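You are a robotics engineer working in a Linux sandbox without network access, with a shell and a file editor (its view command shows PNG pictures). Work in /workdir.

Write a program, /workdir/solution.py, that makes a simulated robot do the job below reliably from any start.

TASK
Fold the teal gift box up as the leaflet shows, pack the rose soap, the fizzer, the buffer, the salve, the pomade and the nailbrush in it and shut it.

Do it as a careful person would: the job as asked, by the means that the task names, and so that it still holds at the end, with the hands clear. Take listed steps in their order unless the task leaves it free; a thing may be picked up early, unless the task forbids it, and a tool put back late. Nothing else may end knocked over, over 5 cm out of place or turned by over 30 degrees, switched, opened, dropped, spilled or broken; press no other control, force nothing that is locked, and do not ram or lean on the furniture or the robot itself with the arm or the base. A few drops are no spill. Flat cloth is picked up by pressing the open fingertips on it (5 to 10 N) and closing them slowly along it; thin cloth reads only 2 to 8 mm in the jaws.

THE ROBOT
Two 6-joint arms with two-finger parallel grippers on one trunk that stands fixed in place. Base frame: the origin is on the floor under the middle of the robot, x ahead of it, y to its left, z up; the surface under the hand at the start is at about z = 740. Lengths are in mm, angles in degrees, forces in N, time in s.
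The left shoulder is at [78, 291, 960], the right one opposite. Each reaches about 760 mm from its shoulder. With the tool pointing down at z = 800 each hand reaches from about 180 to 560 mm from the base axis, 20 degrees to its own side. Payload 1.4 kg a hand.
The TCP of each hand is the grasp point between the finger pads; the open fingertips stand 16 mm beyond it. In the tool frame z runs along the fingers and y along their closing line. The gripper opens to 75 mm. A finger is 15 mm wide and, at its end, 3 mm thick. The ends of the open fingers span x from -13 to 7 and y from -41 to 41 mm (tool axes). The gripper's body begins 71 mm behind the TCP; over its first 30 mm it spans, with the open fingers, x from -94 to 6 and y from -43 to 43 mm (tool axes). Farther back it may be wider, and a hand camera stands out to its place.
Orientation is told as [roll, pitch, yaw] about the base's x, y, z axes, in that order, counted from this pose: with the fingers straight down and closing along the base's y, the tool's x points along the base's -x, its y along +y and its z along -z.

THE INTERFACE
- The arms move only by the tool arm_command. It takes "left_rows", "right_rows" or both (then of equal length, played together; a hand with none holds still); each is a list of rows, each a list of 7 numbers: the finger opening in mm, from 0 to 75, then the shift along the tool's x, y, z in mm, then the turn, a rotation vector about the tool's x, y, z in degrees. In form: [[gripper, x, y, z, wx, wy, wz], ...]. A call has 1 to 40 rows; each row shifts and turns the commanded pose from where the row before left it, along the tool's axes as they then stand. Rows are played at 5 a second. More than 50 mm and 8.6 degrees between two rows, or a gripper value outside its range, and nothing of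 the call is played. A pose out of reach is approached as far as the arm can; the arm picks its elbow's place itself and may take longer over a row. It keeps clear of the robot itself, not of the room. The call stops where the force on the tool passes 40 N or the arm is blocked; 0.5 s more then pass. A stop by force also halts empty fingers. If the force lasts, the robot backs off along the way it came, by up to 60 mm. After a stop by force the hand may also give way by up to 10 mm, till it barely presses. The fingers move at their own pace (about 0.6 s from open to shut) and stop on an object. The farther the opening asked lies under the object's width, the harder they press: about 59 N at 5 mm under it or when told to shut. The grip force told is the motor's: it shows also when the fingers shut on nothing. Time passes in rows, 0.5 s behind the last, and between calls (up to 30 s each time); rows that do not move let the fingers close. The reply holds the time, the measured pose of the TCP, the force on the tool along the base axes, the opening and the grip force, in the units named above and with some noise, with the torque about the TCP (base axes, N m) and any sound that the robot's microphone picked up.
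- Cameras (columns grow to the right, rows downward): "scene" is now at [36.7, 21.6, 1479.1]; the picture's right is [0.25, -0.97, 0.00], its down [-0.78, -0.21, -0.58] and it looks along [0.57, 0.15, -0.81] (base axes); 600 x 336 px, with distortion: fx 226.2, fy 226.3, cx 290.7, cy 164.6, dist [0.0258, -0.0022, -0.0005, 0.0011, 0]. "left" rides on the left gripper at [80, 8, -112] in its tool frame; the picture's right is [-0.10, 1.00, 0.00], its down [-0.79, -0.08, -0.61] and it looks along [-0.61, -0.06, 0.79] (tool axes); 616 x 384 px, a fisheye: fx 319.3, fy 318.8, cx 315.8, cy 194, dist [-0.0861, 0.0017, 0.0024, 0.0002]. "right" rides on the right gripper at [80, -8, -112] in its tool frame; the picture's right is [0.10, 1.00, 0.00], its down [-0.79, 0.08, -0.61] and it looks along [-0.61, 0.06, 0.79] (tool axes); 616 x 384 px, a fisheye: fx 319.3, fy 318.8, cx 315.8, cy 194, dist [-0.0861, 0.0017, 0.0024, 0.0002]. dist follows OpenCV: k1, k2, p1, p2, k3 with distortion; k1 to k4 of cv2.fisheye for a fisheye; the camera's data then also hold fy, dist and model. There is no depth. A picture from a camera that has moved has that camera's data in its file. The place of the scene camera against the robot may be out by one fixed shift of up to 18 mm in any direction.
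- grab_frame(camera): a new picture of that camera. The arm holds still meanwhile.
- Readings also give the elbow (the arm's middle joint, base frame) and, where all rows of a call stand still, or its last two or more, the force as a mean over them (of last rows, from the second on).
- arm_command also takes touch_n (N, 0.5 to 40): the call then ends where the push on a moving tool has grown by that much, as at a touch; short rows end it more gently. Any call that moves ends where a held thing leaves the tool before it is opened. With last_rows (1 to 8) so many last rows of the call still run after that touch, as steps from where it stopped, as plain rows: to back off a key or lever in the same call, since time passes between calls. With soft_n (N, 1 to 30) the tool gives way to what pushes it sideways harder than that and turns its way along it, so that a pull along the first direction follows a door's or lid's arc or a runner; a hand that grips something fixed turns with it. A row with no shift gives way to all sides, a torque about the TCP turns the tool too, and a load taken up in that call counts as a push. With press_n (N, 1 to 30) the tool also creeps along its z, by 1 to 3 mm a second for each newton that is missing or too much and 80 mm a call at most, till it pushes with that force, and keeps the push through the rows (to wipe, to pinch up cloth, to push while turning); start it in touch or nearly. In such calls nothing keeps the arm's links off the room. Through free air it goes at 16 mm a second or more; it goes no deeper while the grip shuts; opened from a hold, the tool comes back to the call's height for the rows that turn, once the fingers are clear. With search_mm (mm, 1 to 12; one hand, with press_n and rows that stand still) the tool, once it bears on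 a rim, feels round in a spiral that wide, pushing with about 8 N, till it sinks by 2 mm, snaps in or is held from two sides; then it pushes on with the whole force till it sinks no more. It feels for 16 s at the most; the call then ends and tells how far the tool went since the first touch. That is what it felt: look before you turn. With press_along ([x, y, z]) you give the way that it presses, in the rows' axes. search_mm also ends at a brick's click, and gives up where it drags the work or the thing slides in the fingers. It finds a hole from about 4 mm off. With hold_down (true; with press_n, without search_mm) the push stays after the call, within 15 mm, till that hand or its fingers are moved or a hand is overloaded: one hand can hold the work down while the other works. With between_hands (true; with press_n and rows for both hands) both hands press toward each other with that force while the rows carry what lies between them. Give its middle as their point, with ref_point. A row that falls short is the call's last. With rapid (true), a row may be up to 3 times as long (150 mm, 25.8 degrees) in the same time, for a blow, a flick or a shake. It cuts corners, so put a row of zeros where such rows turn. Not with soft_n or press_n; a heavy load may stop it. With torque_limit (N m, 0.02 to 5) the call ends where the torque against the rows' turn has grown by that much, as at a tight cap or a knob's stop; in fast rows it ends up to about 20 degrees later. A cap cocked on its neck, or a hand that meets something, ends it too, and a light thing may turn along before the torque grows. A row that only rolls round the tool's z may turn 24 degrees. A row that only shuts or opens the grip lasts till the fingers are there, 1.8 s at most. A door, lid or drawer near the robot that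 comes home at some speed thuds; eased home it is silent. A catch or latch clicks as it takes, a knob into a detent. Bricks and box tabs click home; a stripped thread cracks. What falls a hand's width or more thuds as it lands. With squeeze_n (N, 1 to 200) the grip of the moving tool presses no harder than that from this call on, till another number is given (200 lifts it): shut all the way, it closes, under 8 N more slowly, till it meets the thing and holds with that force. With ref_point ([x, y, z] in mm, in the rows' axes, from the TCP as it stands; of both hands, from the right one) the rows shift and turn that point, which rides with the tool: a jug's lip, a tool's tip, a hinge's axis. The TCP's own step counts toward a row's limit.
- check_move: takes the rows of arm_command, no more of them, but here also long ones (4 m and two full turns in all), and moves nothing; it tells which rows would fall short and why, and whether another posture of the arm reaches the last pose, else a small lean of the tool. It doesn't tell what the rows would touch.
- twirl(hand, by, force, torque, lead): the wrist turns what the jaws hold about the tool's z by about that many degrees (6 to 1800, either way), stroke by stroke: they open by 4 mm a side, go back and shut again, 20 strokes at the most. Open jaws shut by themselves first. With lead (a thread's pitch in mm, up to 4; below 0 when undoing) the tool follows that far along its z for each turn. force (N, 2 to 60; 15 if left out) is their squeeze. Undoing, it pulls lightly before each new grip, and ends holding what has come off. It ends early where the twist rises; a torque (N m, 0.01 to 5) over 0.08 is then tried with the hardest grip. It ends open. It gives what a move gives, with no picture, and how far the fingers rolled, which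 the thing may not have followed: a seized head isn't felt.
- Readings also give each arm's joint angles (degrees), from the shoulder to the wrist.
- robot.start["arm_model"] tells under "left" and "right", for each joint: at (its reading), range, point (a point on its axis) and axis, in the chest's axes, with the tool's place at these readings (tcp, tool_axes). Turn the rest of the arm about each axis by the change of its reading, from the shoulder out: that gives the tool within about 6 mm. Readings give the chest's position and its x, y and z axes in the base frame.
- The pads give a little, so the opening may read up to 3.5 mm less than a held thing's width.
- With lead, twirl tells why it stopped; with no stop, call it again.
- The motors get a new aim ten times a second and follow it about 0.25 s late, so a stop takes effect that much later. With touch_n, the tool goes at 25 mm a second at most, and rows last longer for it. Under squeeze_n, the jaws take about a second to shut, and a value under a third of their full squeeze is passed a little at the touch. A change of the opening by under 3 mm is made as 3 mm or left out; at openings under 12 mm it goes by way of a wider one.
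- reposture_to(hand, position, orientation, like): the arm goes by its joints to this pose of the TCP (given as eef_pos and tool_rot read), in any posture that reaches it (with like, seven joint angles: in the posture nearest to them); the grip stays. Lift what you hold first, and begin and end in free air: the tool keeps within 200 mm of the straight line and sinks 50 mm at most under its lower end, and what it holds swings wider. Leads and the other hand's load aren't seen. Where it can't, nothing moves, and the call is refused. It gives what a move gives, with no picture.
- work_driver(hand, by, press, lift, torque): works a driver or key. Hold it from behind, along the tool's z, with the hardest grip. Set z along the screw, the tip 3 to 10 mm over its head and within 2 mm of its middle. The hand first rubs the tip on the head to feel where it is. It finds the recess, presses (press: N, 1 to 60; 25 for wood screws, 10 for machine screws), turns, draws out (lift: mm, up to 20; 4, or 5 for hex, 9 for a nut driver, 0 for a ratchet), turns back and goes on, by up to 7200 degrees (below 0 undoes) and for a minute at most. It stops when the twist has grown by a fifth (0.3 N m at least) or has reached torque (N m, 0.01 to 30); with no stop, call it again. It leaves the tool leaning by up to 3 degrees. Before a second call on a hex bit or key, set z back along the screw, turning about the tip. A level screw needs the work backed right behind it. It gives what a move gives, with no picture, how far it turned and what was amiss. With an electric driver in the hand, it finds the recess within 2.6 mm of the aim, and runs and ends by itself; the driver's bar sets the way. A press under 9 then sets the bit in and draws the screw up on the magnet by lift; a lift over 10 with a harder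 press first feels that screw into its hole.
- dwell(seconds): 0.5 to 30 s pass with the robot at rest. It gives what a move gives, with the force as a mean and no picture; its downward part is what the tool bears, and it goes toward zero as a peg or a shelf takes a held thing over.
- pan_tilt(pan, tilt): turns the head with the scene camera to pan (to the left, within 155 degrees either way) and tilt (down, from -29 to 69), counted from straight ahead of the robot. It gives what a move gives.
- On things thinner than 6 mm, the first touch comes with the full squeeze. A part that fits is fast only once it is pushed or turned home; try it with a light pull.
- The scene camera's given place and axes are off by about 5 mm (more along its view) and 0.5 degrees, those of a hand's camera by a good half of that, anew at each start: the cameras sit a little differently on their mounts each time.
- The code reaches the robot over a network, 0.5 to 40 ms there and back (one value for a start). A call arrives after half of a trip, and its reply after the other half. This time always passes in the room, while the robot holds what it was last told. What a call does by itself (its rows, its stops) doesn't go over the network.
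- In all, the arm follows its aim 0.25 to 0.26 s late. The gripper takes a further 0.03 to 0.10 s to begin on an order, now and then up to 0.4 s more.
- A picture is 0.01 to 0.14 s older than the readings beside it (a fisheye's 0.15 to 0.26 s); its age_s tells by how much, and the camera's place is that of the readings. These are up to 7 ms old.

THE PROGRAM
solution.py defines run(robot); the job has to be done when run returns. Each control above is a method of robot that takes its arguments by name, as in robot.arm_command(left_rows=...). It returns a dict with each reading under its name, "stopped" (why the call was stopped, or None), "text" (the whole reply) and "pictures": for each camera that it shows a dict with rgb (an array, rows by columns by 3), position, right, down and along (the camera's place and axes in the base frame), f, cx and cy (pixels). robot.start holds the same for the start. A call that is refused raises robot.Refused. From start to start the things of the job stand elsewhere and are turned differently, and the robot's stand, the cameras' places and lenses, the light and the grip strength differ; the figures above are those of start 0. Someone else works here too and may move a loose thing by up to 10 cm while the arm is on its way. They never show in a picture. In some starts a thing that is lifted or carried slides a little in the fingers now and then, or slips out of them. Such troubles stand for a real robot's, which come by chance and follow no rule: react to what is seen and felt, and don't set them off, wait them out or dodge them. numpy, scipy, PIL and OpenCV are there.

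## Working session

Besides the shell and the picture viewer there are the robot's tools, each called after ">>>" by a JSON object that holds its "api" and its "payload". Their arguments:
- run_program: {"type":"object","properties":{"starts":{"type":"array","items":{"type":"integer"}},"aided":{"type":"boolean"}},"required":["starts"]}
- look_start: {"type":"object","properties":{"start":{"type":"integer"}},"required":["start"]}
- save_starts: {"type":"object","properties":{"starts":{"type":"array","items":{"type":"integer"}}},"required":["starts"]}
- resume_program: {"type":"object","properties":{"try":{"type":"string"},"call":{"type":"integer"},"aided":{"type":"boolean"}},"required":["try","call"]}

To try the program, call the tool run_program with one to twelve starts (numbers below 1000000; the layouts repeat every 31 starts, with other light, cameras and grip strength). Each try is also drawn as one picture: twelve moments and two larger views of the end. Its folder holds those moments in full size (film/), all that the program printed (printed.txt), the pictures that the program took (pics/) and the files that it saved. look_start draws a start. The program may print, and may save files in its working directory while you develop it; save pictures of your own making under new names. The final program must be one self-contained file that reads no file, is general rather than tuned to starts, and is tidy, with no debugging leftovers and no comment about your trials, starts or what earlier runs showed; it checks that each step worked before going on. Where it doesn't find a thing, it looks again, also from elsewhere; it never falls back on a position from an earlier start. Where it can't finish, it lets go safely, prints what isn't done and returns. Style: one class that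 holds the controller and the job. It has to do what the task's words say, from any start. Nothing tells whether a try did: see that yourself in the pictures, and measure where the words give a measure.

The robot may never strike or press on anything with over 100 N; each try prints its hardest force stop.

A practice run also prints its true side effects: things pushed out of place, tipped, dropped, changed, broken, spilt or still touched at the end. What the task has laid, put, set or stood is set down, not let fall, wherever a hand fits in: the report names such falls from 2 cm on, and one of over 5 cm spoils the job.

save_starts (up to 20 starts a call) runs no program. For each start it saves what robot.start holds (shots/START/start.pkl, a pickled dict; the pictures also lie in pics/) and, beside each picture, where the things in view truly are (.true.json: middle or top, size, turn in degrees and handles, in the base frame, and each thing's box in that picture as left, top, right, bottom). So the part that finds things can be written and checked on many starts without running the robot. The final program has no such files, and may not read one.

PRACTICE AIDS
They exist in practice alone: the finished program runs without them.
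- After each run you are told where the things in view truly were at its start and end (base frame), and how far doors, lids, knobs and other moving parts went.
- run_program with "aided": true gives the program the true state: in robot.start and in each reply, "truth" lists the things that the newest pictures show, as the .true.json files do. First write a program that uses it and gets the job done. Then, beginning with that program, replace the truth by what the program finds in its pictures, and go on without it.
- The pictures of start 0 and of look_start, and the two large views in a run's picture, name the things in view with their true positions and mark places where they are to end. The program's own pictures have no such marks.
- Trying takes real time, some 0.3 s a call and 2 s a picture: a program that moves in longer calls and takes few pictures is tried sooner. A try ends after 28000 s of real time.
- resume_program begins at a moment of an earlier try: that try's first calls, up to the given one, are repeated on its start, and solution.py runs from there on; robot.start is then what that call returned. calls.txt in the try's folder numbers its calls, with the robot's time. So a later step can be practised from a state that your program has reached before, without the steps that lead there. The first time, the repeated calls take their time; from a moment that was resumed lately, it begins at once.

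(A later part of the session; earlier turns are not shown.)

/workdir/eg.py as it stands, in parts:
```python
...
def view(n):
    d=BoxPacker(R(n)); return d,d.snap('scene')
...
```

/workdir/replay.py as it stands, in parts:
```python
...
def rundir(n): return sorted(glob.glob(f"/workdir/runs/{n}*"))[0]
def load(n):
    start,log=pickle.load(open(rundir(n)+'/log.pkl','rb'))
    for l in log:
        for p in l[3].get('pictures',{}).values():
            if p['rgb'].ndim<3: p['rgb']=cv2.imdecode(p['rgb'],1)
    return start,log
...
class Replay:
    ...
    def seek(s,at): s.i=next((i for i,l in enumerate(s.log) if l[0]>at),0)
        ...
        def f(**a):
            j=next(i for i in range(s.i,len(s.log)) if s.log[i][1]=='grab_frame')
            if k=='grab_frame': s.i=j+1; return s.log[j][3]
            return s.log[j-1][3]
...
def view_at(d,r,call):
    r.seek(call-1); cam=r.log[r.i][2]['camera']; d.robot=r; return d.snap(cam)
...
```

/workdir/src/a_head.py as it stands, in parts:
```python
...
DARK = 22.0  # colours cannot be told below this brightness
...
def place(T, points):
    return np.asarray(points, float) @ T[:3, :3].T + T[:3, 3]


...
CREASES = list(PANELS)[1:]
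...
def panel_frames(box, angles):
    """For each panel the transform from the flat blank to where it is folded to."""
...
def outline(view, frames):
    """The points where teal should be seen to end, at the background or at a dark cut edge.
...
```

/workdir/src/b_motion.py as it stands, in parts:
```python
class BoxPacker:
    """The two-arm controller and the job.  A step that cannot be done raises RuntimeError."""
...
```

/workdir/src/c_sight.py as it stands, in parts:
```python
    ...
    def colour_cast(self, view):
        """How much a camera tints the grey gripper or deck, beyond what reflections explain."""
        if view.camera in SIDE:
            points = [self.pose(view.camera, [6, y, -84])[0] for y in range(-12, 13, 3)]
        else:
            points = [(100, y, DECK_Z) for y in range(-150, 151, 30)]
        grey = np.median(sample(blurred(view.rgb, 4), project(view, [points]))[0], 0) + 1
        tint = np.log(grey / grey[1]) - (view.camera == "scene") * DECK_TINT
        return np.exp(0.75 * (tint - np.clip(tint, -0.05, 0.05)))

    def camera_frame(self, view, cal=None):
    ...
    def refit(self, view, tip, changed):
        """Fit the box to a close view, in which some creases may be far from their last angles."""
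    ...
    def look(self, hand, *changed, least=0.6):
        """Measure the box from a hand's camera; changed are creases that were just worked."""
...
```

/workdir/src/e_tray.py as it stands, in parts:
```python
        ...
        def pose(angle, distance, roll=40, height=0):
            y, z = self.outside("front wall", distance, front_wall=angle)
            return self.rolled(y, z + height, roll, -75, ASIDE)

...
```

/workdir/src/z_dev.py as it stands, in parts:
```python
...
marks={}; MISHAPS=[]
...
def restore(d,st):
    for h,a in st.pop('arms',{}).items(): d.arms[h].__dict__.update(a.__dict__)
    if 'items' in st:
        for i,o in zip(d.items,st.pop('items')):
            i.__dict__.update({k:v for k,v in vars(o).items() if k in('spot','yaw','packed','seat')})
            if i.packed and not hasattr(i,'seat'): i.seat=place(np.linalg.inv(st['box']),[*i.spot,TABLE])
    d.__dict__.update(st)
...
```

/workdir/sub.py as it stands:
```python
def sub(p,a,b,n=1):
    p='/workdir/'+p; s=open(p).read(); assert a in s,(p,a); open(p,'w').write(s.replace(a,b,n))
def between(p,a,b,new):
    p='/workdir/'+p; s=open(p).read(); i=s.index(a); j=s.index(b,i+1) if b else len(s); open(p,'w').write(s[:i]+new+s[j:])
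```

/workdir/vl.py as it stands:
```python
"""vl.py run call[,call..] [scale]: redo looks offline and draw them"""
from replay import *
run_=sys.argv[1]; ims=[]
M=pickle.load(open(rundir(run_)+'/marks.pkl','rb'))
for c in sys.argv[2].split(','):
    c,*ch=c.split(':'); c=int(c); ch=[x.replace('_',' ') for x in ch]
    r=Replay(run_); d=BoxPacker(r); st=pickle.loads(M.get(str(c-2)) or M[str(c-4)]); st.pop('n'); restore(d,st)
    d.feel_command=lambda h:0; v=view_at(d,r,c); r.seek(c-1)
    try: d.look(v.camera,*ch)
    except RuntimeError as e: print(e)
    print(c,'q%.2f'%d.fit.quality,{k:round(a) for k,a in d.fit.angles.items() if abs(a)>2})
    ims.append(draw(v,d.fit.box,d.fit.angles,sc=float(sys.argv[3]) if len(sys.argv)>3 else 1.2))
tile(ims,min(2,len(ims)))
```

```bash
cd /workdir && python3 vl.py 113_start384 991,1052 && grep -n "def find_edges" -A42 src/a_head.py && grep -n "def fit_box" -A62 src/a_head.py
```

```text
the box is not where it was
991 q0.00 {'front wall': 90, 'rim': 90, 'inner wall': 90, 'back wall': 33, 'flap': 53, 'near wall': 90, 'near front ear': 90, 'near back ear': 92, 'near wing': 94, 'far wall': 89, 'far front ear': 90, 'far back ear': 92, 'far wing': 95}
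1052 q0.96 {'front wall': 89, 'rim': 89, 'inner wall': 90, 'back wall': 33, 'flap': 53, 'near wall': 90, 'near front ear': 90, 'near back ear': 92, 'near wing': 94, 'far wall': 89, 'far front ear': 90, 'far back ear': 92, 'far wing': 95}
421:def find_edges(view, points, away, free, reach):
422-    """Look across each expected edge for the real one.  Gives its pixel and if it was found."""
423-    pixels = project(view, points)
424-    across = unit(project(view, points + away) - pixels)
425-    steps = np.arange(-reach - 3, reach + 3.1, 0.5)
426-    lines = pixels[:, None] + across[:, None] * steps[:, None]
427-    tint, teal = sample(view.rgb, lines) @ [-1.0, 0.5, 0.5], sample(view.teal, lines)
428-    drop = tint[:, 4:-8] - tint[:, 8:-4]
429-    drop = np.where(free[:, None], drop, abs(drop))
430-    peak = (drop >= np.roll(drop, 1, 1)) & (drop >= np.roll(drop, -1, 1))
431-    contrast = np.minimum(drop / (abs(tint[:, :-12]) + 10), 0.6)
432-    before, after = teal[:, :-12], teal[:, 12:] * free[:, None]
433-    ends = before > np.maximum(2 * after, 0.25)
434-    score = contrast * (ends & peak & (contrast > 0.2))
435-    best = (score / (1 + (steps[6:-6] / reach) ** 2)).argmax(1)
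436-    rows = np.arange(len(best))
437-    near = tint[rows[:, None], best[:, None] + np.arange(13)]
438-    slope = np.diff(near, axis=1) * (near[:, 8] - near[:, 4])[:, None]
439-    slope = np.maximum(slope - 0.4 * slope.max(1)[:, None], 0) + 1e-9
440-    offset = steps[best] + slope @ (np.arange(12) * 0.5 + 0.25) / slope.sum(1)
441-    return pixels + across * offset[:, None], score[rows, best] > 0
442-
443-
444-def fit_box(view, box, angles, pivot, spread, reaches):
445-    """Fit the box's pose and crease angles to its edges in one picture.
446-
447-    spread is how far the guess may be out: three shifts, three turns about pivot, then the
448-    creases.  reaches are the search distances in pixels, from coarse to fine.
449-    """
450-    change = np.zeros(len(spread))
451-    fit = SimpleNamespace()
452-    for reach in (*reaches, None):
453-        R = turn(change[3:6])
454-        fit.box = frame(R, pivot + change[:3] - R @ pivot) @ box
455-        fit.angles = {n: angles[n] + d for n, d in zip(CREASES, change[6:])}
456-        if reach is None:
457-            return fit
458-        frames = panel_frames(fit.box, fit.angles)
459-        points, away, owners, free = outline(view, frames)
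460-        fit.quality = fit.support = 0.0
461-        if free.sum() < 25:
462-            return fit
463-        pixels, found = find_edges(view, points, away, free, reach)
444:def fit_box(view, box, angles, pivot, spread, reaches):
445-    """Fit the box's pose and crease angles to its edges in one picture.
446-
447-    spread is how far the guess may be out: three shifts, three turns about pivot, then the
448-    creases.  reaches are the search distances in pixels, from coarse to fine.
449-    """
450-    change = np.zeros(len(spread))
451-    fit = SimpleNamespace()
452-    for reach in (*reaches, None):
453-        R = turn(change[3:6])
454-        fit.box = frame(R, pivot + change[:3] - R @ pivot) @ box
455-        fit.angles = {n: angles[n] + d for n, d in zip(CREASES, change[6:])}
456-        if reach is None:
457-            return fit
458-        frames = panel_frames(fit.box, fit.angles)
459-        points, away, owners, free = outline(view, frames)
460-        fit.quality = fit.support = 0.0
461-        if free.sum() < 25:
462-            return fit
463-        pixels, found = find_edges(view, points, away, free, reach)
464-        found &= free | (reach <= 4)
465-        if found.sum() < 20:
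466-            return fit
467-        expected = free.sum()
468-        points, away, owners, free = points[found], away[found], owners[found], free[found]
469-        error = (sight_lines(view, pixels[found]) - unit(points - view.eye)) * away
470-        error = error.sum(1) * view.focal[0]
471-        gain = away * (view.focal[0] / np.linalg.norm(points - view.eye, axis=1))[:, None]
472-        J = [*gain.T, *np.radians(np.cross(points - pivot, gain)).T]
473-        for name, carried in zip(CREASES, EDGES.carried[owners].T):
474-            T = frames[name]
475-            arm = points - place(T, PANELS[name].crease)
476-            axis = np.cross(T[:3, :3] @ PANELS[name].outward, T[:3, 2])
477-            J.append(np.radians(np.cross(arm, gain) @ axis) * carried)
478-        J = np.array(J).T
479-        step = np.zeros(len(spread))
480-        for scale in reach * np.array([1.0, 0.5, 0.25, 0.25]):
481-            weight = np.where(free, 1.0, 0.3) / (1 + ((error - J @ step) / scale) ** 2) ** 2
482-            fit.information = J.T @ (J * weight[:, None]) * (3 / reach)
483-            total = fit.information + np.diag(spread**-2.0)
484-            pull = J.T @ (weight * error) * (3 / reach) - change / spread**2
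485-            step = np.linalg.solve(total, pull)
486-        change += step
487-        fit.quality = (free & (abs(error - J @ step) < 1.5)).sum() / expected
488-        fit.support = (fit.quality - 0.4) * expected
489-
490-
```

View /workdir/v/a.png

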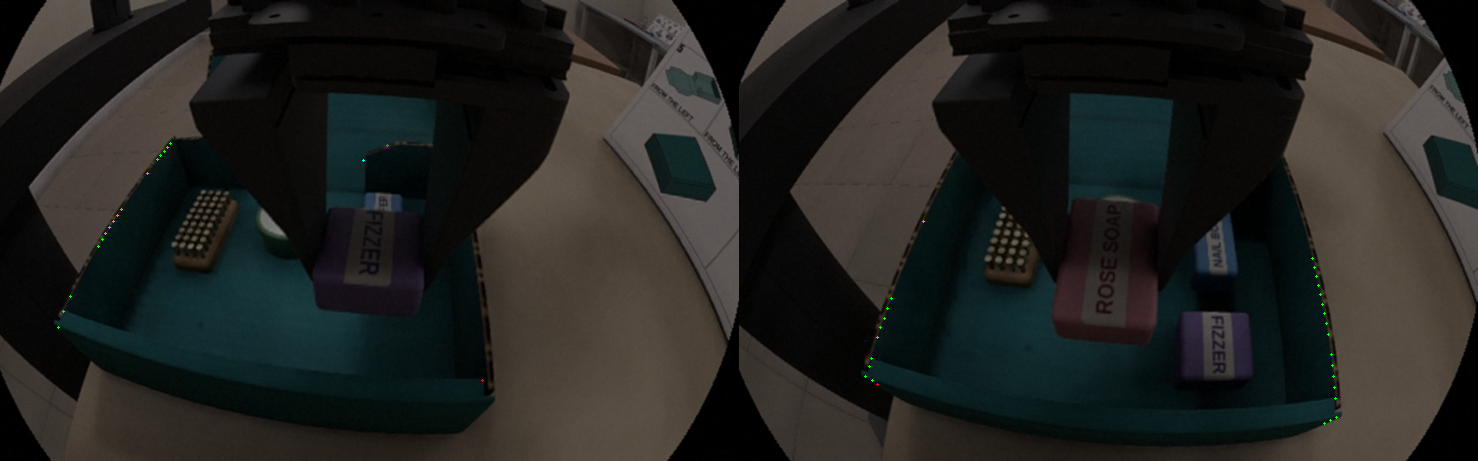

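```bash
cd /workdir && sed -n 372,420p src/a_head.py && grep -n "def pack_item" -B48 -A42 src/f_items.py
```

```text
    pixels = project(view, view.eye + 100 * rays)
    inside = ((pixels > 5) & (pixels < np.array(view.rgb.shape[1::-1]) - 6)).all(1)
    offsets = view.arms[:, :3] - view.eye
    distances = np.linalg.norm(offsets, axis=1)
    outside = distances > view.arms[:, 3] + 15
    widths = (view.arms[outside, 3] + 2) / distances[outside] + 0.01
    hidden = (rays @ unit(offsets[outside]).T > np.sqrt(1 - widths**2)).any(1)
    if not view.fisheye:
        hidden |= at_height(view, rays, DECK_Z)[:, 0] < DECK_X
    return inside & ~hidden & (rays @ view.axes[:, 2] > 0.5)


def outline(view, frames):
    """The points where teal should be seen to end, at the background or at a dark cut edge.

    Gives the points, the directions away from the teal, the panels they move with and
    whether the end is a clear one rather than a thin line between two teal faces.
    """
    T, middle = np.array(list(frames.values()))[EDGES.owners], card_points(frames)
    shown = unhidden(view, unit(middle - view.eye))
    shown[0] |= not shown.any()  # OpenCV takes no empty arrays
    T, middle, owners = T[shown], middle[shown], EDGES.owners[shown]
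    side = np.einsum("nij,nj->ni", T[:, :3, :3], EDGES.normals[shown])
    rays, distances = unit(middle - view.eye), np.linalg.norm(middle - view.eye, axis=1)
    facing = (rays * T[:, :3, 2]).sum(1)
    face = -T[:, :3, 2] * np.sign(facing)[:, None] * CARD / 2
    away = unit(np.cross(np.cross(side, face), rays) + 1e-9)
    away *= np.sign((away * (side - face * ((rays * side).sum(1) < 0)[:, None])).sum(1))[:, None]
    cut = np.maximum(-2 * (away * face).sum(1), 0) / distances
    inside, brink, *behind = (
        cast(view.eye, unit(middle + face - view.eye) + away * gap[:, None], frames).min(0)
        for gap in (0 * cut - 0.022, 0 * cut - 0.008, cut + 0.003, cut + 0.014)
    )
    seen, wide = np.min(behind, 0) > distances + 10, cut * view.focal[0] > 3.5
    lit = sample(view.rgb, project(view, middle + face - 2 * away)[None])[0].max(1) > DARK
    shaded = (face[:, 2] < 0.1) & (not view.fisheye)
    creased, alone = EDGES.creased[shown], np.isinf(behind).all(0)
    bare = np.isfinite(inside) & (np.minimum(inside, brink) > 0.85 * distances)
    first = seen & lit & ~shaded & bare & (alone | ~creased)
    second = seen & (wide | shaded) & np.isfinite(behind).all(0) & ~creased
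    face[creased & (cut > 0)] *= -1
    return (
        np.vstack([(middle + face)[first], (middle - face)[second]]),
        np.vstack([away[first], -away[second]]),
        np.r_[owners[first], owners[second]],
        np.r_[(wide | alone)[first], wide[second]],
    )


219-        hand = self.hands_for(item)[0]
220-        spots = self.table.room
221-        reach = np.linalg.norm(spots - SHOULDER[hand][:2], axis=1)
222-        spots = spots[(reach < 475) & (spots[:, 0] > 325)]
223-        spots = spots[self.swept(spots) > item.length / 2 + 28]
224-        free = np.min([item_distance(other, spots) for other in self.others(item)], 0)
225-        merit = np.minimum(free - item.length / 2, 32) + abs(spots) @ [0.01, -0.05]
226-        for spot in spots[np.argsort(-merit)[:15:5]]:
227-            plan = self.fetch(hand, item, spot)
228-            if plan:
229-                self.go_above(hand, plan.give)
230-                return self.give(hand, item, plan, plan.give.p, plan.give.R)
231-        self.rake(hand, item)
232-
233-    def in_the_way(self, item):
234-        reach = np.linalg.norm(item.spot - SHOULDER[self.hands_for(item)[0]][:2])
235-        covered = self.swept([item.spot])[0] < item.length / 2 + 16
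236-        return (covered or reach > 488 or item.spot[0] < 312) and not self.is_in(item)
237-
238-    def clear_table(self):
239-        """Set aside the items that lie where the box must slide, or too far or near to pack."""
240-        for _ in range(14):
241-            for item in self.find_items() and self.find_items(16.0):  # one may show its underside
242-                raise RuntimeError(f"the {item.name} cannot be found")
243-            waiting = [item for item in self.items if self.in_the_way(item)]
244-            if not waiting:
245-                return
246-            self.set_aside(min(waiting, key=lambda item: item.spot[0]))
247-        raise RuntimeError("the table cannot be cleared")
248-
249-    def uncover(self):
250-        """Draw the tray back from items that its lid hides or hems in, and set them aside."""
251-        self.slide_tray("flap")
252-        self.clear_table()
253-        self.slide_tray("packing")
254-
255-    def free_slots(self, item, yaw):
256-        """Places in the box where there is room for an item, those nearest its own slot first."""
257-        own = self.station("packing")[:3, :3] @ [*item.slot, CARD + 11]
258-        corners = item_outline(item, yaw)
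259-        cover = np.vstack([corners, corners / 2, (corners + np.roll(corners, 1, 0)) / 2])
260-        shifts = product(range(-120, 121, 8), range(-80, 81, 8), [0])
261-        for slot in own + sorted(shifts, key=np.linalg.norm):
262-            spot = place(self.box, slot)[:2]
263-            free = all(item_distance(other, spot + cover).min() > 2 for other in self.others(item))
264-            if free and (abs(slot[:2] + corners @ self.box[:2, :2]) < [84, 66]).all():
265-                yield slot
266-
267:    def pack_item(self, item):
268-        """Put an item into a free slot.  Tells if a hand could reach both."""
269-        yaw = 90 + np.degrees(np.arctan2(self.box[1, 0], self.box[0, 0]))
270-        slots = list(self.free_slots(item, yaw))[:30:2]
271-        for slot, hand in product(slots, self.hands_for(item)):
272-            plan = self.fetch(hand, item, place(self.box, slot)[:2], yaw)
273-            if plan:
274-                before = self.box[:3, :3]
275-                self.go_above(hand, plan.give)
276-                self.check_hold(hand, item)
277-                self.look(hand)
278-                p, R = place(self.arms[hand].box, slot), self.box[:3, :3] @ before.T @ plan.give.R
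279-                self.give(hand, item, plan, p, R)
280-                return True
281-        return False
282-
283-    def is_in(self, item):
284-        return item.packed or self.boxed(item.spot + item_outline(item, item.yaw))
285-
286-    def pack(self):
287-        """Put the items into the tray, each hand filling its far slots first."""
288-        self.slide_tray("packing")
289-        if self.find_items():
290-            self.uncover()
291-        for item in sorted(self.items, key=lambda item: (self.hands_for(item), -item.slot[0])):
292-            if not self.is_in(item) and not self.pack_item(item):
293-                if self.in_the_way(item):
294-                    self.uncover()
295-                else:
296-                    self.set_aside(item)
297-                self.pack_item(item)
298-            if not self.is_in(item):
299-                raise RuntimeError(f"the {item.name} is not in the box")
300-            item.packed, item.seat = True, place(np.linalg.inv(self.box), [*item.spot, TABLE])
301-        self.park(*SIDE)
```

```bash
cd /workdir && grep -n "DARK" src/*.py; cat t39.py; ls -t t*.py | head -8
```

```text
src/a_head.py:66:DARK = 22.0  # colours cannot be told below this brightness
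src/a_head.py:406:    lit = sample(view.rgb, project(view, middle + face - 2 * away)[None])[0].max(1) > DARK
from replay import *
import os
def gaps(D,lo=0,hi=9999):
    start,log=pickle.load(open(D+'/log.pkl','rb')); M=pickle.load(open(D+'/marks.pkl','rb')); C=None; op={'left':75,'right':75}
    for n,k,a,o in log:
        if str(n-1) in M: C={h:x.command for h,x in pickle.loads(M[str(n-1)])['arms'].items()}
        if C and k=='arm_command' and lo<=n<=hi:
            best=(999,)
            for i in range(len(a.get('left_rows') or a['right_rows'])):
                for h in SIDE:
                    if h+'_rows' in a: r=a[h+'_rows'][i]; p,R=C[h]; C[h]=p+R@r[1:4],R@turn(r[4:]); op[h]=r[0]
                if np.linalg.norm(C['left'][0]-C['right'][0])<300:
                    q={h:inverse_kinematics(h,*C[h]) for h in SIDE}
                    if any(v is None for v in q.values()): continue
                    B={h:arm_spheres(h,q[h],0*CAL_MEAN,op[h]) for h in SIDE}
                    g=np.linalg.norm(B['left'][:,None,:3]-B['right'][:,:3],axis=2)-B['left'][:,3:]-B['right'][:,3]
                    W={h:forward_kinematics(h,q[h])[2] for h in SIDE}
                    best=min(best,(g.min(),i,tuple(np.array(np.unravel_index(g.argmin(),g.shape))-len(g)),round(np.linalg.norm(W['left'][4]-W['right'][4])),round(g[-16,-16])))
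                if 'short by' in o['text'] and 'row %d '%(i+1) in o['text']: break
            if best[0]<45: yield n,best,'short by' in o['text']
for D in ['runs/101_start340','runs/091_start141']:
    for n,b,s in gaps(D):
        if s and n<300 or n==528: print(D,n,np.round(b[0]),b[1],[int(x) for x in b[2]],b[3:],s)
res=[]
for D in sorted(glob.glob('runs/094_*')+glob.glob('runs/101_*')):
    if '340' in D: continue
    res+=[(round(b[0]),D[5:],n,[int(x) for x in b[2]],b[3:]) for n,b,s in gaps(D,100,800) if b[2]==(-16,-16)]
print(len(res),*sorted(res)[:12],sep='\n')
tk.py
t35b.py
t39.py
t38.py
t37.py
t36.py
t35.py
t34.py
```

```bash
cd /workdir && cat > t40.py <<'E'
"""t40.py runs...: redo every look with several DARK values"""
from replay import *
import replay, os
out=[]
for D in sorted(sum((glob.glob(f'runs/{p}*') for p in sys.argv[2:]),[])):
    run_=D[5:]; M=pickle.load(open(D+'/marks.pkl','rb')); r=Replay(run_)
    if 'pack' not in M or 'shut' not in M: continue
    lo,hi=pickle.loads(M['pack'])['n'],pickle.loads(M['shut'])['n']
    T=open(D+'/trace.txt').read(); line=[]
    for c,h,q in re.findall(r'go_above [^\n]*\n look (\d+) (\w) q([\d.]+)',T):
        c=int(c)
        if not lo<c<hi: continue
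        res=[]
        for dark in (22,15,10):
            replay.DARK=dark
            d=BoxPacker(r); st=pickle.loads(M.get(str(c-2)) or M[str(c-4)]); st.pop('n'); restore(d,st)
            v=view_at(d,r,c); tip=d.pose(v.camera)[0]; f=d.refit(v,tip,())
            n=outline(v,panel_frames(f.box,f.angles))[3].sum()
            res.append((n,f.quality,place(np.linalg.inv(f.box),tip)))
        out.append((run_,c,h,res,np.median(v.rgb[v.teal>.8].max(1))))
pickle.dump(out,open(sys.argv[1],'wb'))
E
(python3 t40.py /tmp/a.pkl 113 100 & python3 t40.py /tmp/b.pkl 109 101; wait); python3 - <<'E'
import pickle,numpy as np
np.set_printoptions(precision=2,suppress=True,linewidth=200)
o=pickle.load(open('/tmp/a.pkl','rb'))+pickle.load(open('/tmp/b.pkl','rb'))
print(len(o))
for k in range(3):
    n=np.array([e[3][k][0] for e in o]);q=np.array([e[3][k][1] for e in o]); d=np.array([np.linalg.norm(e[3][k][2]-e[3][0][2]) for e in o])
    print(k,np.sort(n)[:14],np.median(n),np.sort(q)[:8],np.sort(d)[-6:])
for e in sorted(o,key=lambda e:e[3][0][0])[:14]: print(e[:3],round(e[4]),[(int(a),round(b,2)) for a,b,c in e[3]],e[3][2][2]-e[3][0][2])
E
```

```text
272
0 [ 17  28  28  46  47  82  82  95  96  96  98  98 100 101] 131.0 [0.   0.84 0.86 0.92 0.93 0.93 0.94 0.94] [0. 0. 0. 0. 0. 0.]
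1 [ 46  54  61  62  73  95  96 104 104 104 105 105 105 105] 131.0 [0.84 0.86 0.92 0.92 0.93 0.94 0.94 0.94] [0.16 0.19 0.3  0.5  1.09 1.82]
2 [ 63  65  88  95  96 104 104 105 105 105 105 105 105 105] 131.5 [0.84 0.86 0.92 0.92 0.93 0.94 0.94 0.94] [0.12 0.19 0.33 0.35 1.03 1.88]
('113_start384', 991, 'r') 28 [(17, 0.0), (46, np.float64(0.96)), (88, np.float64(0.99))] [-1.47  0.31 -1.12]
('113_start384', 1026, 'r') 31 [(28, np.float64(0.97)), (54, np.float64(0.98)), (104, np.float64(0.99))] [-0.66 -0.57 -0.55]
('113_start384', 1052, 'r') 26 [(28, np.float64(0.96)), (61, np.float64(1.0)), (65, np.float64(0.97))] [-0.    0.05  0.01]
('113_start384', 1088, 'r') 29 [(46, np.float64(1.0)), (62, np.float64(1.0)), (63, np.float64(0.98))] [-0.01  0.12 -0.01]
('113_start384', 1114, 'r') 25 [(47, np.float64(0.96)), (73, np.float64(0.97)), (113, np.float64(0.98))] [ 0.07  0.33 -0.1 ]
('113_start382', 956, 'r') 44 [(82, np.float64(0.95)), (106, np.float64(0.96)), (106, np.float64(0.96))] [-0.05 -0.18 -0.02]
('101_start331', 1071, 'r') 33 [(82, np.float64(0.99)), (116, np.float64(0.99)), (118, np.float64(0.99))] [-0.03 -0.09 -0.02]
('113_start375', 968, 'l') 53 [(95, np.float64(0.84)), (95, np.float64(0.84)), (95, np.float64(0.84))] [0. 0. 0.]
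('100_start251', 977, 'l') 59 [(96, np.float64(0.86)), (96, np.float64(0.86)), (96, np.float64(0.86))] [0. 0. 0.]
('113_start382', 979, 'r') 40 [(96, np.float64(0.93)), (117, np.float64(0.92)), (118, np.float64(0.92))] [-0.04 -0.    0.02]
('100_start227', 1001, 'r') 47 [(98, np.float64(0.98)), (107, np.float64(0.98)), (107, np.float64(0.98))] [-0.01  0.    0.03]
('113_start393', 1022, 'r') 47 [(98, np.float64(0.96)), (112, np.float64(0.96)), (112, np.float64(0.96))] [ 0.02 -0.05 -0.  ]
('101_start331', 1044, 'r') 48 [(100, np.float64(0.98)), (106, np.float64(0.98)), (106, np.float64(0.98))] [ 0.02 -0.03 -0.01]
('100_start267', 1056, 'r') 43 [(101, np.float64(0.95)), (106, np.float64(0.96)), (106, np.float64(0.96))] [ 0.02 -0.02 -0.03]
```

```bash
cd /workdir && cat > t41.py <<'E'
from replay import *
res=[]
for D in sorted(sum((glob.glob(f'runs/{p}*') for p in ('094','100','101','109','113')),[])):
    start,log=pickle.load(open(D+'/log.pkl','rb'))
    for cam in ('left','right','scene'):
        P=[l[3]['pictures'][cam]['rgb'] for l in log if l[1]=='grab_frame' and cam in l[3]['pictures']]
        b=[np.percentile(cv2.imdecode(p,1).max(2),90) for p in P[::max(1,len(P)//8)]]
        res.append((np.median(b),min(b),max(b),D[5:],cam))
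for c in (('left','right'),('scene',)):
    r=sorted(x for x in res if x[4] in c); print([int(x[0]) for x in r]); print(*[(int(a),int(b),int(c),d,e) for a,b,c,d,e in r[:7]],sep='\n')
E
python3 t41.py; ls shots | wc -l
```

```text
[84, 121, 126, 129, 130, 132, 132, 133, 133, 134, 134, 135, 135, 135, 136, 136, 137, 137, 137, 137, 138, 138, 138, 139, 139, 139, 140, 141, 141, 141, 141, 141, 142, 142, 142, 142, 142, 143, 143, 143, 143, 143, 144, 144, 144, 145, 145, 145, 146, 146, 147, 147, 147, 147, 147, 148, 148, 148, 148, 148, 148, 150, 150, 150, 151, 152, 152, 152, 153, 153, 154, 154, 155, 156, 156, 157, 157, 157, 158, 159, 160, 160, 160, 160, 160, 161, 161, 162, 162, 162, 164, 164, 164, 164, 164, 166, 167, 167, 168, 168, 168, 169, 169, 169, 170, 170, 171, 172, 172, 173, 174, 175, 176, 178, 178, 179, 181, 182, 182, 219]
(84, 73, 100, '113_start384', 'right')
(121, 110, 128, '094_start186', 'right')
(126, 111, 147, '101_start331', 'right')
(129, 109, 146, '101_start311', 'left')
(130, 123, 157, '100_start296', 'right')
(132, 115, 147, '094_start213', 'right')
(132, 125, 152, '101_start331', 'left')
[115, 122, 133, 136, 138, 138, 138, 141, 143, 143, 145, 146, 146, 146, 147, 148, 148, 148, 149, 150, 150, 151, 152, 152, 152, 152, 154, 155, 155, 155, 156, 156, 157, 157, 157, 157, 157, 158, 159, 159, 161, 161, 163, 163, 163, 163, 164, 165, 165, 166, 166, 168, 170, 170, 171, 172, 174, 176, 182, 200]
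(115, 114, 118, '100_start296', 'scene')
(122, 119, 124, '100_start235', 'scene')
(133, 130, 134, '094_start186', 'scene')
(136, 135, 138, '101_start340', 'scene')
(138, 135, 139, '101_start319', 'scene')
(138, 136, 139, '094_start200', 'scene')
(138, 138, 145, '109_start368', 'scene')
140
```

```bash
cd /workdir && python3 - <<'E'
import pickle,glob,numpy as np
R={}
for f in glob.glob('shots/*/start.pkl'):
    s=pickle.load(open(f,'rb'))
    for c,p in s['pictures'].items(): R.setdefault(c,[]).append((int(np.percentile(np.array(p['rgb']).max(2),90)),int(f.split('/')[1])))
for c,r in R.items(): r.sort(); print(c,r[:6],r[len(r)//2],r[-5:])
E
cat src/a_items.py; sed -n 1,95p src/f_items.py
```

```text
scene [(124, 235), (124, 296), (128, 242), (130, 273), (138, 263), (139, 299)] (162, 245) [(194, 220), (196, 282), (197, 17), (197, 240), (197, 1009)]
right [(114, 288), (122, 0), (125, 276), (125, 1011), (131, 34), (131, 1012)] (155, 19) [(188, 1001), (189, 282), (192, 229), (207, 7), (217, 235)]
left [(109, 4), (122, 10), (128, 259), (132, 248), (133, 228), (136, 33)] (162, 258) [(200, 1011), (203, 295), (208, 21), (210, 252), (231, 23)]

def top_view(view, cells, z):
    """A picture as a map of the plane at height z; rows run along x, columns along y.

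    Gives the logarithm of the colours, where the map is teal, and where it is in sight.
    """
    points = np.dstack([cells, np.full(cells.shape[:2], z)])
    pixels = project(view, points)
    seen = np.array([unhidden(view, row) for row in unit(points - view.eye)])
    return np.log(sample(view.rgb, pixels) + 8), sample(view.teal, pixels) > 0.5, seen


def disc(width):
    return cv2.getStructuringElement(cv2.MORPH_ELLIPSE, (width | 1, width | 1))


def grown(mask, by):
    return cv2.dilate(np.uint8(mask), disc(2 * by)) > 0


def wide_parts(mask, width):
    return cv2.morphologyEx(np.uint8(mask), cv2.MORPH_OPEN, disc(width)) > 0


def blurred(image, width):
    return cv2.GaussianBlur(np.float32(image), (0, 0), width)


def front_edge(light, usable):
    """The x of the last straight step in brightness before the table's middle."""
    step = np.ma.masked_array(light[4:] - light[:-4], ~(usable[4:] & usable[:-4]))
    step = step[:110, abs(MAP[0, :, 1]) < 420]
    strength = np.where(step.count(1) > 40, abs(np.ma.median(step, 1)).filled(0), 1.0)
    last = np.flatnonzero(np.r_[True, strength[1:] > 0.1])[-1]
    first = max(last - 4, 0)
    return MAP[first + strength[first : last + 1].argmax() + 2, 0, 0]


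def survey(view, found):
    """The table's extent and edge, the leaflet's stand, and what stands out besides found items."""
    colour, teal, seen = top_view(view, MAP, TABLE)
    soft = blurred(colour, 1.6)
    hue = soft - soft.mean(2, keepdims=True)
    smooth = np.linalg.norm(np.gradient(soft, axis=(0, 1)), axis=(0, 3)) < 0.035
    light = colour.mean(2)
    edge = front_edge(light, seen & ~grown(teal, 3))
    middle = (abs(MAP - [edge + 170, 0]) < [130, 450]).all(2) & seen & ~teal
    plain = seen & smooth & (np.linalg.norm(hue - np.median(hue[middle], 0), axis=2) < 0.07)
    plain &= (MAP[..., 0] > edge) & (abs(light - np.median(light[middle])) < 0.35)
    count, labels = cv2.connectedComponents(np.uint8(wide_parts(plain, 7)), connectivity=4)
    bare = (np.bincount(labels[middle], minlength=count)[labels] > 500) & (labels > 0)
    if not bare.any():
        raise RuntimeError("the table cannot be made out")
    hull = cv2.convexHull(cv2.findNonZero(np.uint8(bare)))
    top = cv2.fillConvexPoly(np.zeros(bare.shape, np.uint8), hull, 1) > 0
    box = grown(grown(wide_parts(teal, 13), 12) & teal, 3)
    stand = grown(wide_parts(top & seen & ~bare & ~grown(wide_parts(teal, 41), 25), 37), 1)
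    known = grown(top, 4) & seen & ~box & ~stand
    for item, share in product(found, (0, 0.5, 1)):
        nearer = share * item.height / (view.eye[2] - TABLE)
        known &= item_distance(item, MAP + nearer * (view.eye[:2] - MAP)) > 5
    ground = blurred(colour * bare[..., None], 10) / (blurred(bare, 10)[..., None] + 1e-9)
    contrast = np.where(known[..., None], np.exp(colour - ground) - 1, 0)
    detail = abs(colour - blurred(colour, 2)).mean(2) * known
    strength = blurred(np.minimum(3 * contrast.std(2) + detail, 0.35), 5)
    peaks = (strength == cv2.dilate(strength, disc(21))) & (strength > 0.07)
    r, g, b = blurred(contrast, 3.6)[peaks].T
    rays = unit(np.column_stack([MAP[peaks], np.full(len(r), TABLE)]) - view.eye)
    return SimpleNamespace(
        room=MAP[::4, ::4][~grown(~top, 14)[::4, ::4]],
        edge=edge,
        stand=MAP[stand & ~np.roll(stand, 1, 0) & (MAP[..., 0] > 520)],
        spots=at_height(view, rays, TABLE + 11)[:, :2],
        looks=np.column_stack([(r + g + b) / 3, r - g, b - g, strength[peaks]]),
    )


def item_outline(item, yaw):
    """Corners of an item's footprint about its middle."""
    if item.round:
        angles = np.arange(0, 360, 15)
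        return np.column_stack([cos(angles), sin(angles)]) * item.width / 2
    corners = np.array([(1, 1), (-1, 1), (-1, -1), (1, -1)]) * [item.length, item.width] / 2
    return corners @ turn(yaw * EZ)[:2, :2].T


def item_distance(item, points):
    """How far points of the table are from an item's footprint."""
    offsets = points[..., :2] - item.spot
    if item.round:
        return np.linalg.norm(offsets, axis=-1) - item.width / 2
    local = offsets @ turn(item.yaw * EZ)[:2, :2]
    return (abs(local) - [item.length / 2, item.width / 2]).max(-1)


def fit_item(view, item, spot, others, edge, boxed):
    """Match an item's silhouette near a spot.  Gives how well it stands out, its place and yaw."""

    def filled(points):
        hull = cv2.convexHull(np.int32((points[:, ::-1] + 60) * 16))
        return cv2.fillConvexPoly(np.zeros((121, 121), np.float32), hull, 1, shift=4)

    for reach in (32, 5):
        cells = spot + np.dstack(np.mgrid[-90:91, -90:91])
        colour, teal, seen = top_view(view, cells, TABLE + item.height)
        known = seen & ~grown(teal, 3) & (cells[..., 0] > edge + 4)
        ground = np.median(colour[known | (known.mean() < (0.4 if boxed else 0.1))], 0)
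        for other in others:
            known &= item_distance(other, cells) > 3
        hue = (blurred(colour, 1) - ground).std(2)
        detail = blurred(abs(blurred(colour, 0.7) - blurred(colour, 2.5)).mean(2), 1.5)
        strength = np.float32(np.minimum(10 * hue + 5 * detail, 1) * known)
        down = item.height / (view.eye[2] - TABLE)
        matches = []
        for yaw in range(0, 1 if item.round else 180, 4):
            corners = item_outline(item, yaw)
            body = filled(np.vstack([corners, corners + (view.eye[:2] - spot - corners) * down]))
            inner, ring = body + filled(corners), grown(body, 6) - body
            score = cv2.filter2D(strength, -1, inner / inner.sum() - ring / ring.sum())
            score[abs(cells - spot).max(2) > reach] = -1
            matches.append((score.max(), cells.reshape(-1, 2)[score.argmax()], yaw))
        score, spot, yaw = max(matches, key=lambda match: match[0])
    return score, spot, yaw

    # ------------------------------------------------------------------- items

    def others(self, item):
        return [other for other in self.items if other is not item]

    def boxed(self, points):
        """Whether points of the table lie within the tray's walls."""
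        inside = abs((points - self.box[:2, 3]) @ self.box[:2, :2]) < [96, 80]
        return bool(self.locked) and inside.all()

    def match(self, view, item, spot, others):
        return fit_item(view, item, spot, others, self.table.edge, self.boxed(spot))

    def find_items(self, tolerance=6.0):
        """Find the table and the items that are not packed yet.  Gives those that are missing."""
        self.park(*SIDE)
        missing = [item for item in self.items if not item.packed]
        for item in self.items:
            if item.packed:
                item.spot = place(self.box, item.seat)[:2]
        floor = place(self.box, list(product((-52, 0, 52), (-32, 32), [0])))[:, :2]
        for pan, tilt in ((0, 54), (28, 54), (-28, 54), (0, 42), (0, 68)):
            if not missing:
                break
            self.heed(self.robot.pan_tilt(pan=pan, tilt=tilt))
            view = self.snap("scene")
            table = survey(view, [item for item in self.items if item not in missing])
            self.table = self.table or table
            matches = [
                (np.linalg.norm((look - item.look) / LOOK_SPREAD), spot, item)
                for (spot, look), item in product(zip(table.spots, table.looks), missing)
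            ]
            if self.locked:
                matches += product([6.0], floor, missing)  # colours cannot be told in the tray
            for unlikeness, spot, item in sorted(matches, key=lambda match: match[0]):
                placed = [other for other in self.items if other not in missing]
                free = all(item_distance(other, spot) > 8 for other in placed)
                if item in missing and free and unlikeness <= tolerance:
                    score, *found = self.match(view, item, spot, placed)
                    if score > 0.28 + 0.008 * unlikeness:
                        item.spot, item.yaw = found
                        missing.remove(item)
        return missing

    def inspect(self, hand, item):
        """Measure an item's place from a hand's camera."""
        self.feel_command(hand)
        view = self.snap(hand)
        score, *found = self.match(view, item, item.spot, self.others(item))
        if score < item.match:
            raise RuntimeError(f"the {item.name} is not where it was")
        item.spot, item.yaw = found

    def clearance(self, hand, q, opening, item):
        """How far a hand is from the box, the other items, the leaflet, the deck and the table."""
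        spheres = arm_spheres(hand, q, self.arms[hand].cal, opening)[:-12]
        centres, (x, y, z, radius) = spheres[:, :3], spheres.T
        ahead, beside = self.table.stand.T[..., None]
        stand = np.hypot(np.maximum(ahead + 0.3 * (z - TABLE) - x, 0), beside - y)
        gaps = [item_distance(other, centres) for other in self.others(item)]
        gaps = [np.maximum(gap, z - TABLE - 22) for gap in gaps]
        gaps.append(card_distance(panel_frames(self.box, self.angles), centres))
        gaps.append(stand.min(0, initial=1e3) - 10)
        gaps.append(np.maximum(x - DECK_X, z - DECK_Z - 10))
        gaps.append(np.where(radius > 15, z - TABLE - 12, np.inf))
        return (np.min(gaps, 0) - radius).min()

    def posture(self, hand, item, p, R, opening):
        """A pose of the finger pads, the place above it, and how much room the arm has there."""
        above = p + 62 * EZ - 20 * R[:, 2] * [1, 1, 0]
        deep, low, high = (self.solve(hand, at, R, PAD) for at in (p - 4 * EZ, p + 6 * EZ, above))
        room = min(joint_margin(deep), joint_margin(low) - 4, joint_margin(high) - 4, 20)
        if room > 0:
            room = min(room, 2 * self.clearance(hand, low, opening, item) + 4)
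        return SimpleNamespace(p=p, R=R, above=above, q=high, opening=opening, room=room)

    def grasp(self, hand, item, spot, yaw, pitch, opening):
        """The best hold on an item at a spot, with the tool pitched about its closing line."""
        postures = []
        for heading in range(0, 360, 30) if yaw is None else (yaw, yaw + 180):
            side = turn(heading * EZ) @ EX
            R = tool_axes(-EZ * cos(pitch) - side * sin(pitch), side)
            posture = self.posture(hand, item, np.array([*spot, TABLE + 11]), R, opening)
            posture.heading = heading
            posture.merit = posture.room + 2 * side[:2] @ unit(SHOULDER[hand][:2] - spot)
            postures.append(posture)
        return max(postures, key=lambda posture: (posture.room > 0, posture.merit))

    def plan_carry(self, hand, item, spot, yaw):
        """How a hand best takes an item to a spot, if it can; at any yaw if none is given."""
        plans = []
        for across, pitch in product((0,) if item.round else (0, 90), range(-34, 39, 6)):
            span = item.length if across else item.width
            heading = None if item.round else item.yaw + across
            take = self.grasp(hand, item, item.spot, heading, pitch, min(span + 24, 75))
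```

```bash
cd /workdir && cp -r src bak_113 && PYTHONPATH=. python3 - <<'E'
from sub import sub
sub('src/c_sight.py','''        """How much a camera tints the grey gripper or deck, beyond what reflections explain."""
''','''        """How much a camera dims the table, and tints the grey gripper or deck beyond what
        reflections explain."""
''')
sub('src/c_sight.py','''        return np.exp(0.75 * (tint - np.clip(tint, -0.05, 0.05)))
''','''        exposure = np.clip(np.percentile(view.rgb.max(2), 90) / 135, 0.3, 1.0)
        return exposure * np.exp(0.75 * (tint - np.clip(tint, -0.05, 0.05)))
''')
E
cat > t42.py <<'E'
"""redo all looks of one camera with the old and the new cast"""
from replay import *
run_,cam=sys.argv[1:3]; D=rundir(run_); M=pickle.load(open(D+'/marks.pkl','rb')); r=Replay(run_)
first=next(l[0] for l in r.log if l[1]=='grab_frame' and l[2]['camera']==cam)
d=BoxPacker(r); view_at(d,r,first); new=d.casts[cam]; print('cast',[round(float(x),2) for x in new])
T=open(D+'/trace.txt').read(); Q=[]
for c,q,rest in re.findall(r'look (\d+) %s q([\d.]+)([^\n]*)'%cam[0],T):
    c=int(c); ch=[x.strip() for x in re.findall(r'([a-z ]+)~',rest)]; res=[]
    for cast_ in (None,new):
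        d=BoxPacker(r); st=pickle.loads(M.get(str(c-2)) or M[str(c-4)]); st.pop('n'); restore(d,st); d.feel_command=lambda h:0
        if cast_ is not None: d.casts[cam]=cast_
        r.seek(c-1)
        with suppress(RuntimeError): d.look(cam,*ch)
        f=d.fit; res.append((f.quality,f.support,place(np.linalg.inv(f.box),d.pose(cam)[0]),np.array([f.angles[n] for n in CREASES])))
    a,b=res; Q.append((a[0],b[0]))
    if abs(a[0]-b[0])>.05 or np.linalg.norm(a[2]-b[2])>1.5 or abs(a[3]-b[3]).max()>2 or b[0]<.8: print(c,ch,'q %.2f %.2f s %.0f %.0f'%(a[0],b[0],a[1],b[1]),b[2]-a[2],CREASES[abs(a[3]-b[3]).argmax()],'%.1f'%abs(a[3]-b[3]).max())
print(len(Q),np.round(np.mean(Q,0),3).tolist())
for c,s in re.findall(r'\[(\d+) %s ([\d.]+ \w+)'%cam[0],T):
    c=int(c); out=[]
    print(c,s,end='; ')
E
python3 t42.py 113_start384 right & python3 t42.py 094_start186 right > /tmp/o2; wait; echo; cat /tmp/o2
```

```text
cast [0.74, 0.74, 0.74]
454 ['far front ear'] q 1.00 1.00 s 68 80 [-0.  -0.2  0.1] far front ear 8.1
851 [] q 1.00 0.87 s 28 29 [-0.2 -1.   0. ] far back ear 0.4
991 [] q 0.00 0.98 s 0 25 [-1.3  0.7 -1. ] far back ear 0.5
1156 [] q 0.94 0.96 s 48 58 [-1.8 -3.7  0.9] near wing 1.1
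43 [0.95, 0.97]
95 0.68 sal; 113 0.66 sal; 201 0.76 fiz; 204 0.73 fiz; 227 0.75 fiz; 978 0.78 fiz; 1014 0.78 fiz; 1037 0.76 fiz; 1040 0.65 ros; 1076 0.65 ros; 1098 0.79 ros; 1101 0.65 sal; 1125 0.65 sal; 
cast [0.78, 0.82, 0.87]
44 [0.971, 0.972]
148 0.71 ros; 168 0.75 ros; 1024 0.75 fiz; 1044 0.71 fiz; 1047 0.75 ros; 1070 0.73 ros; 1073 0.62 sal; 1094 0.62 sal; 
```

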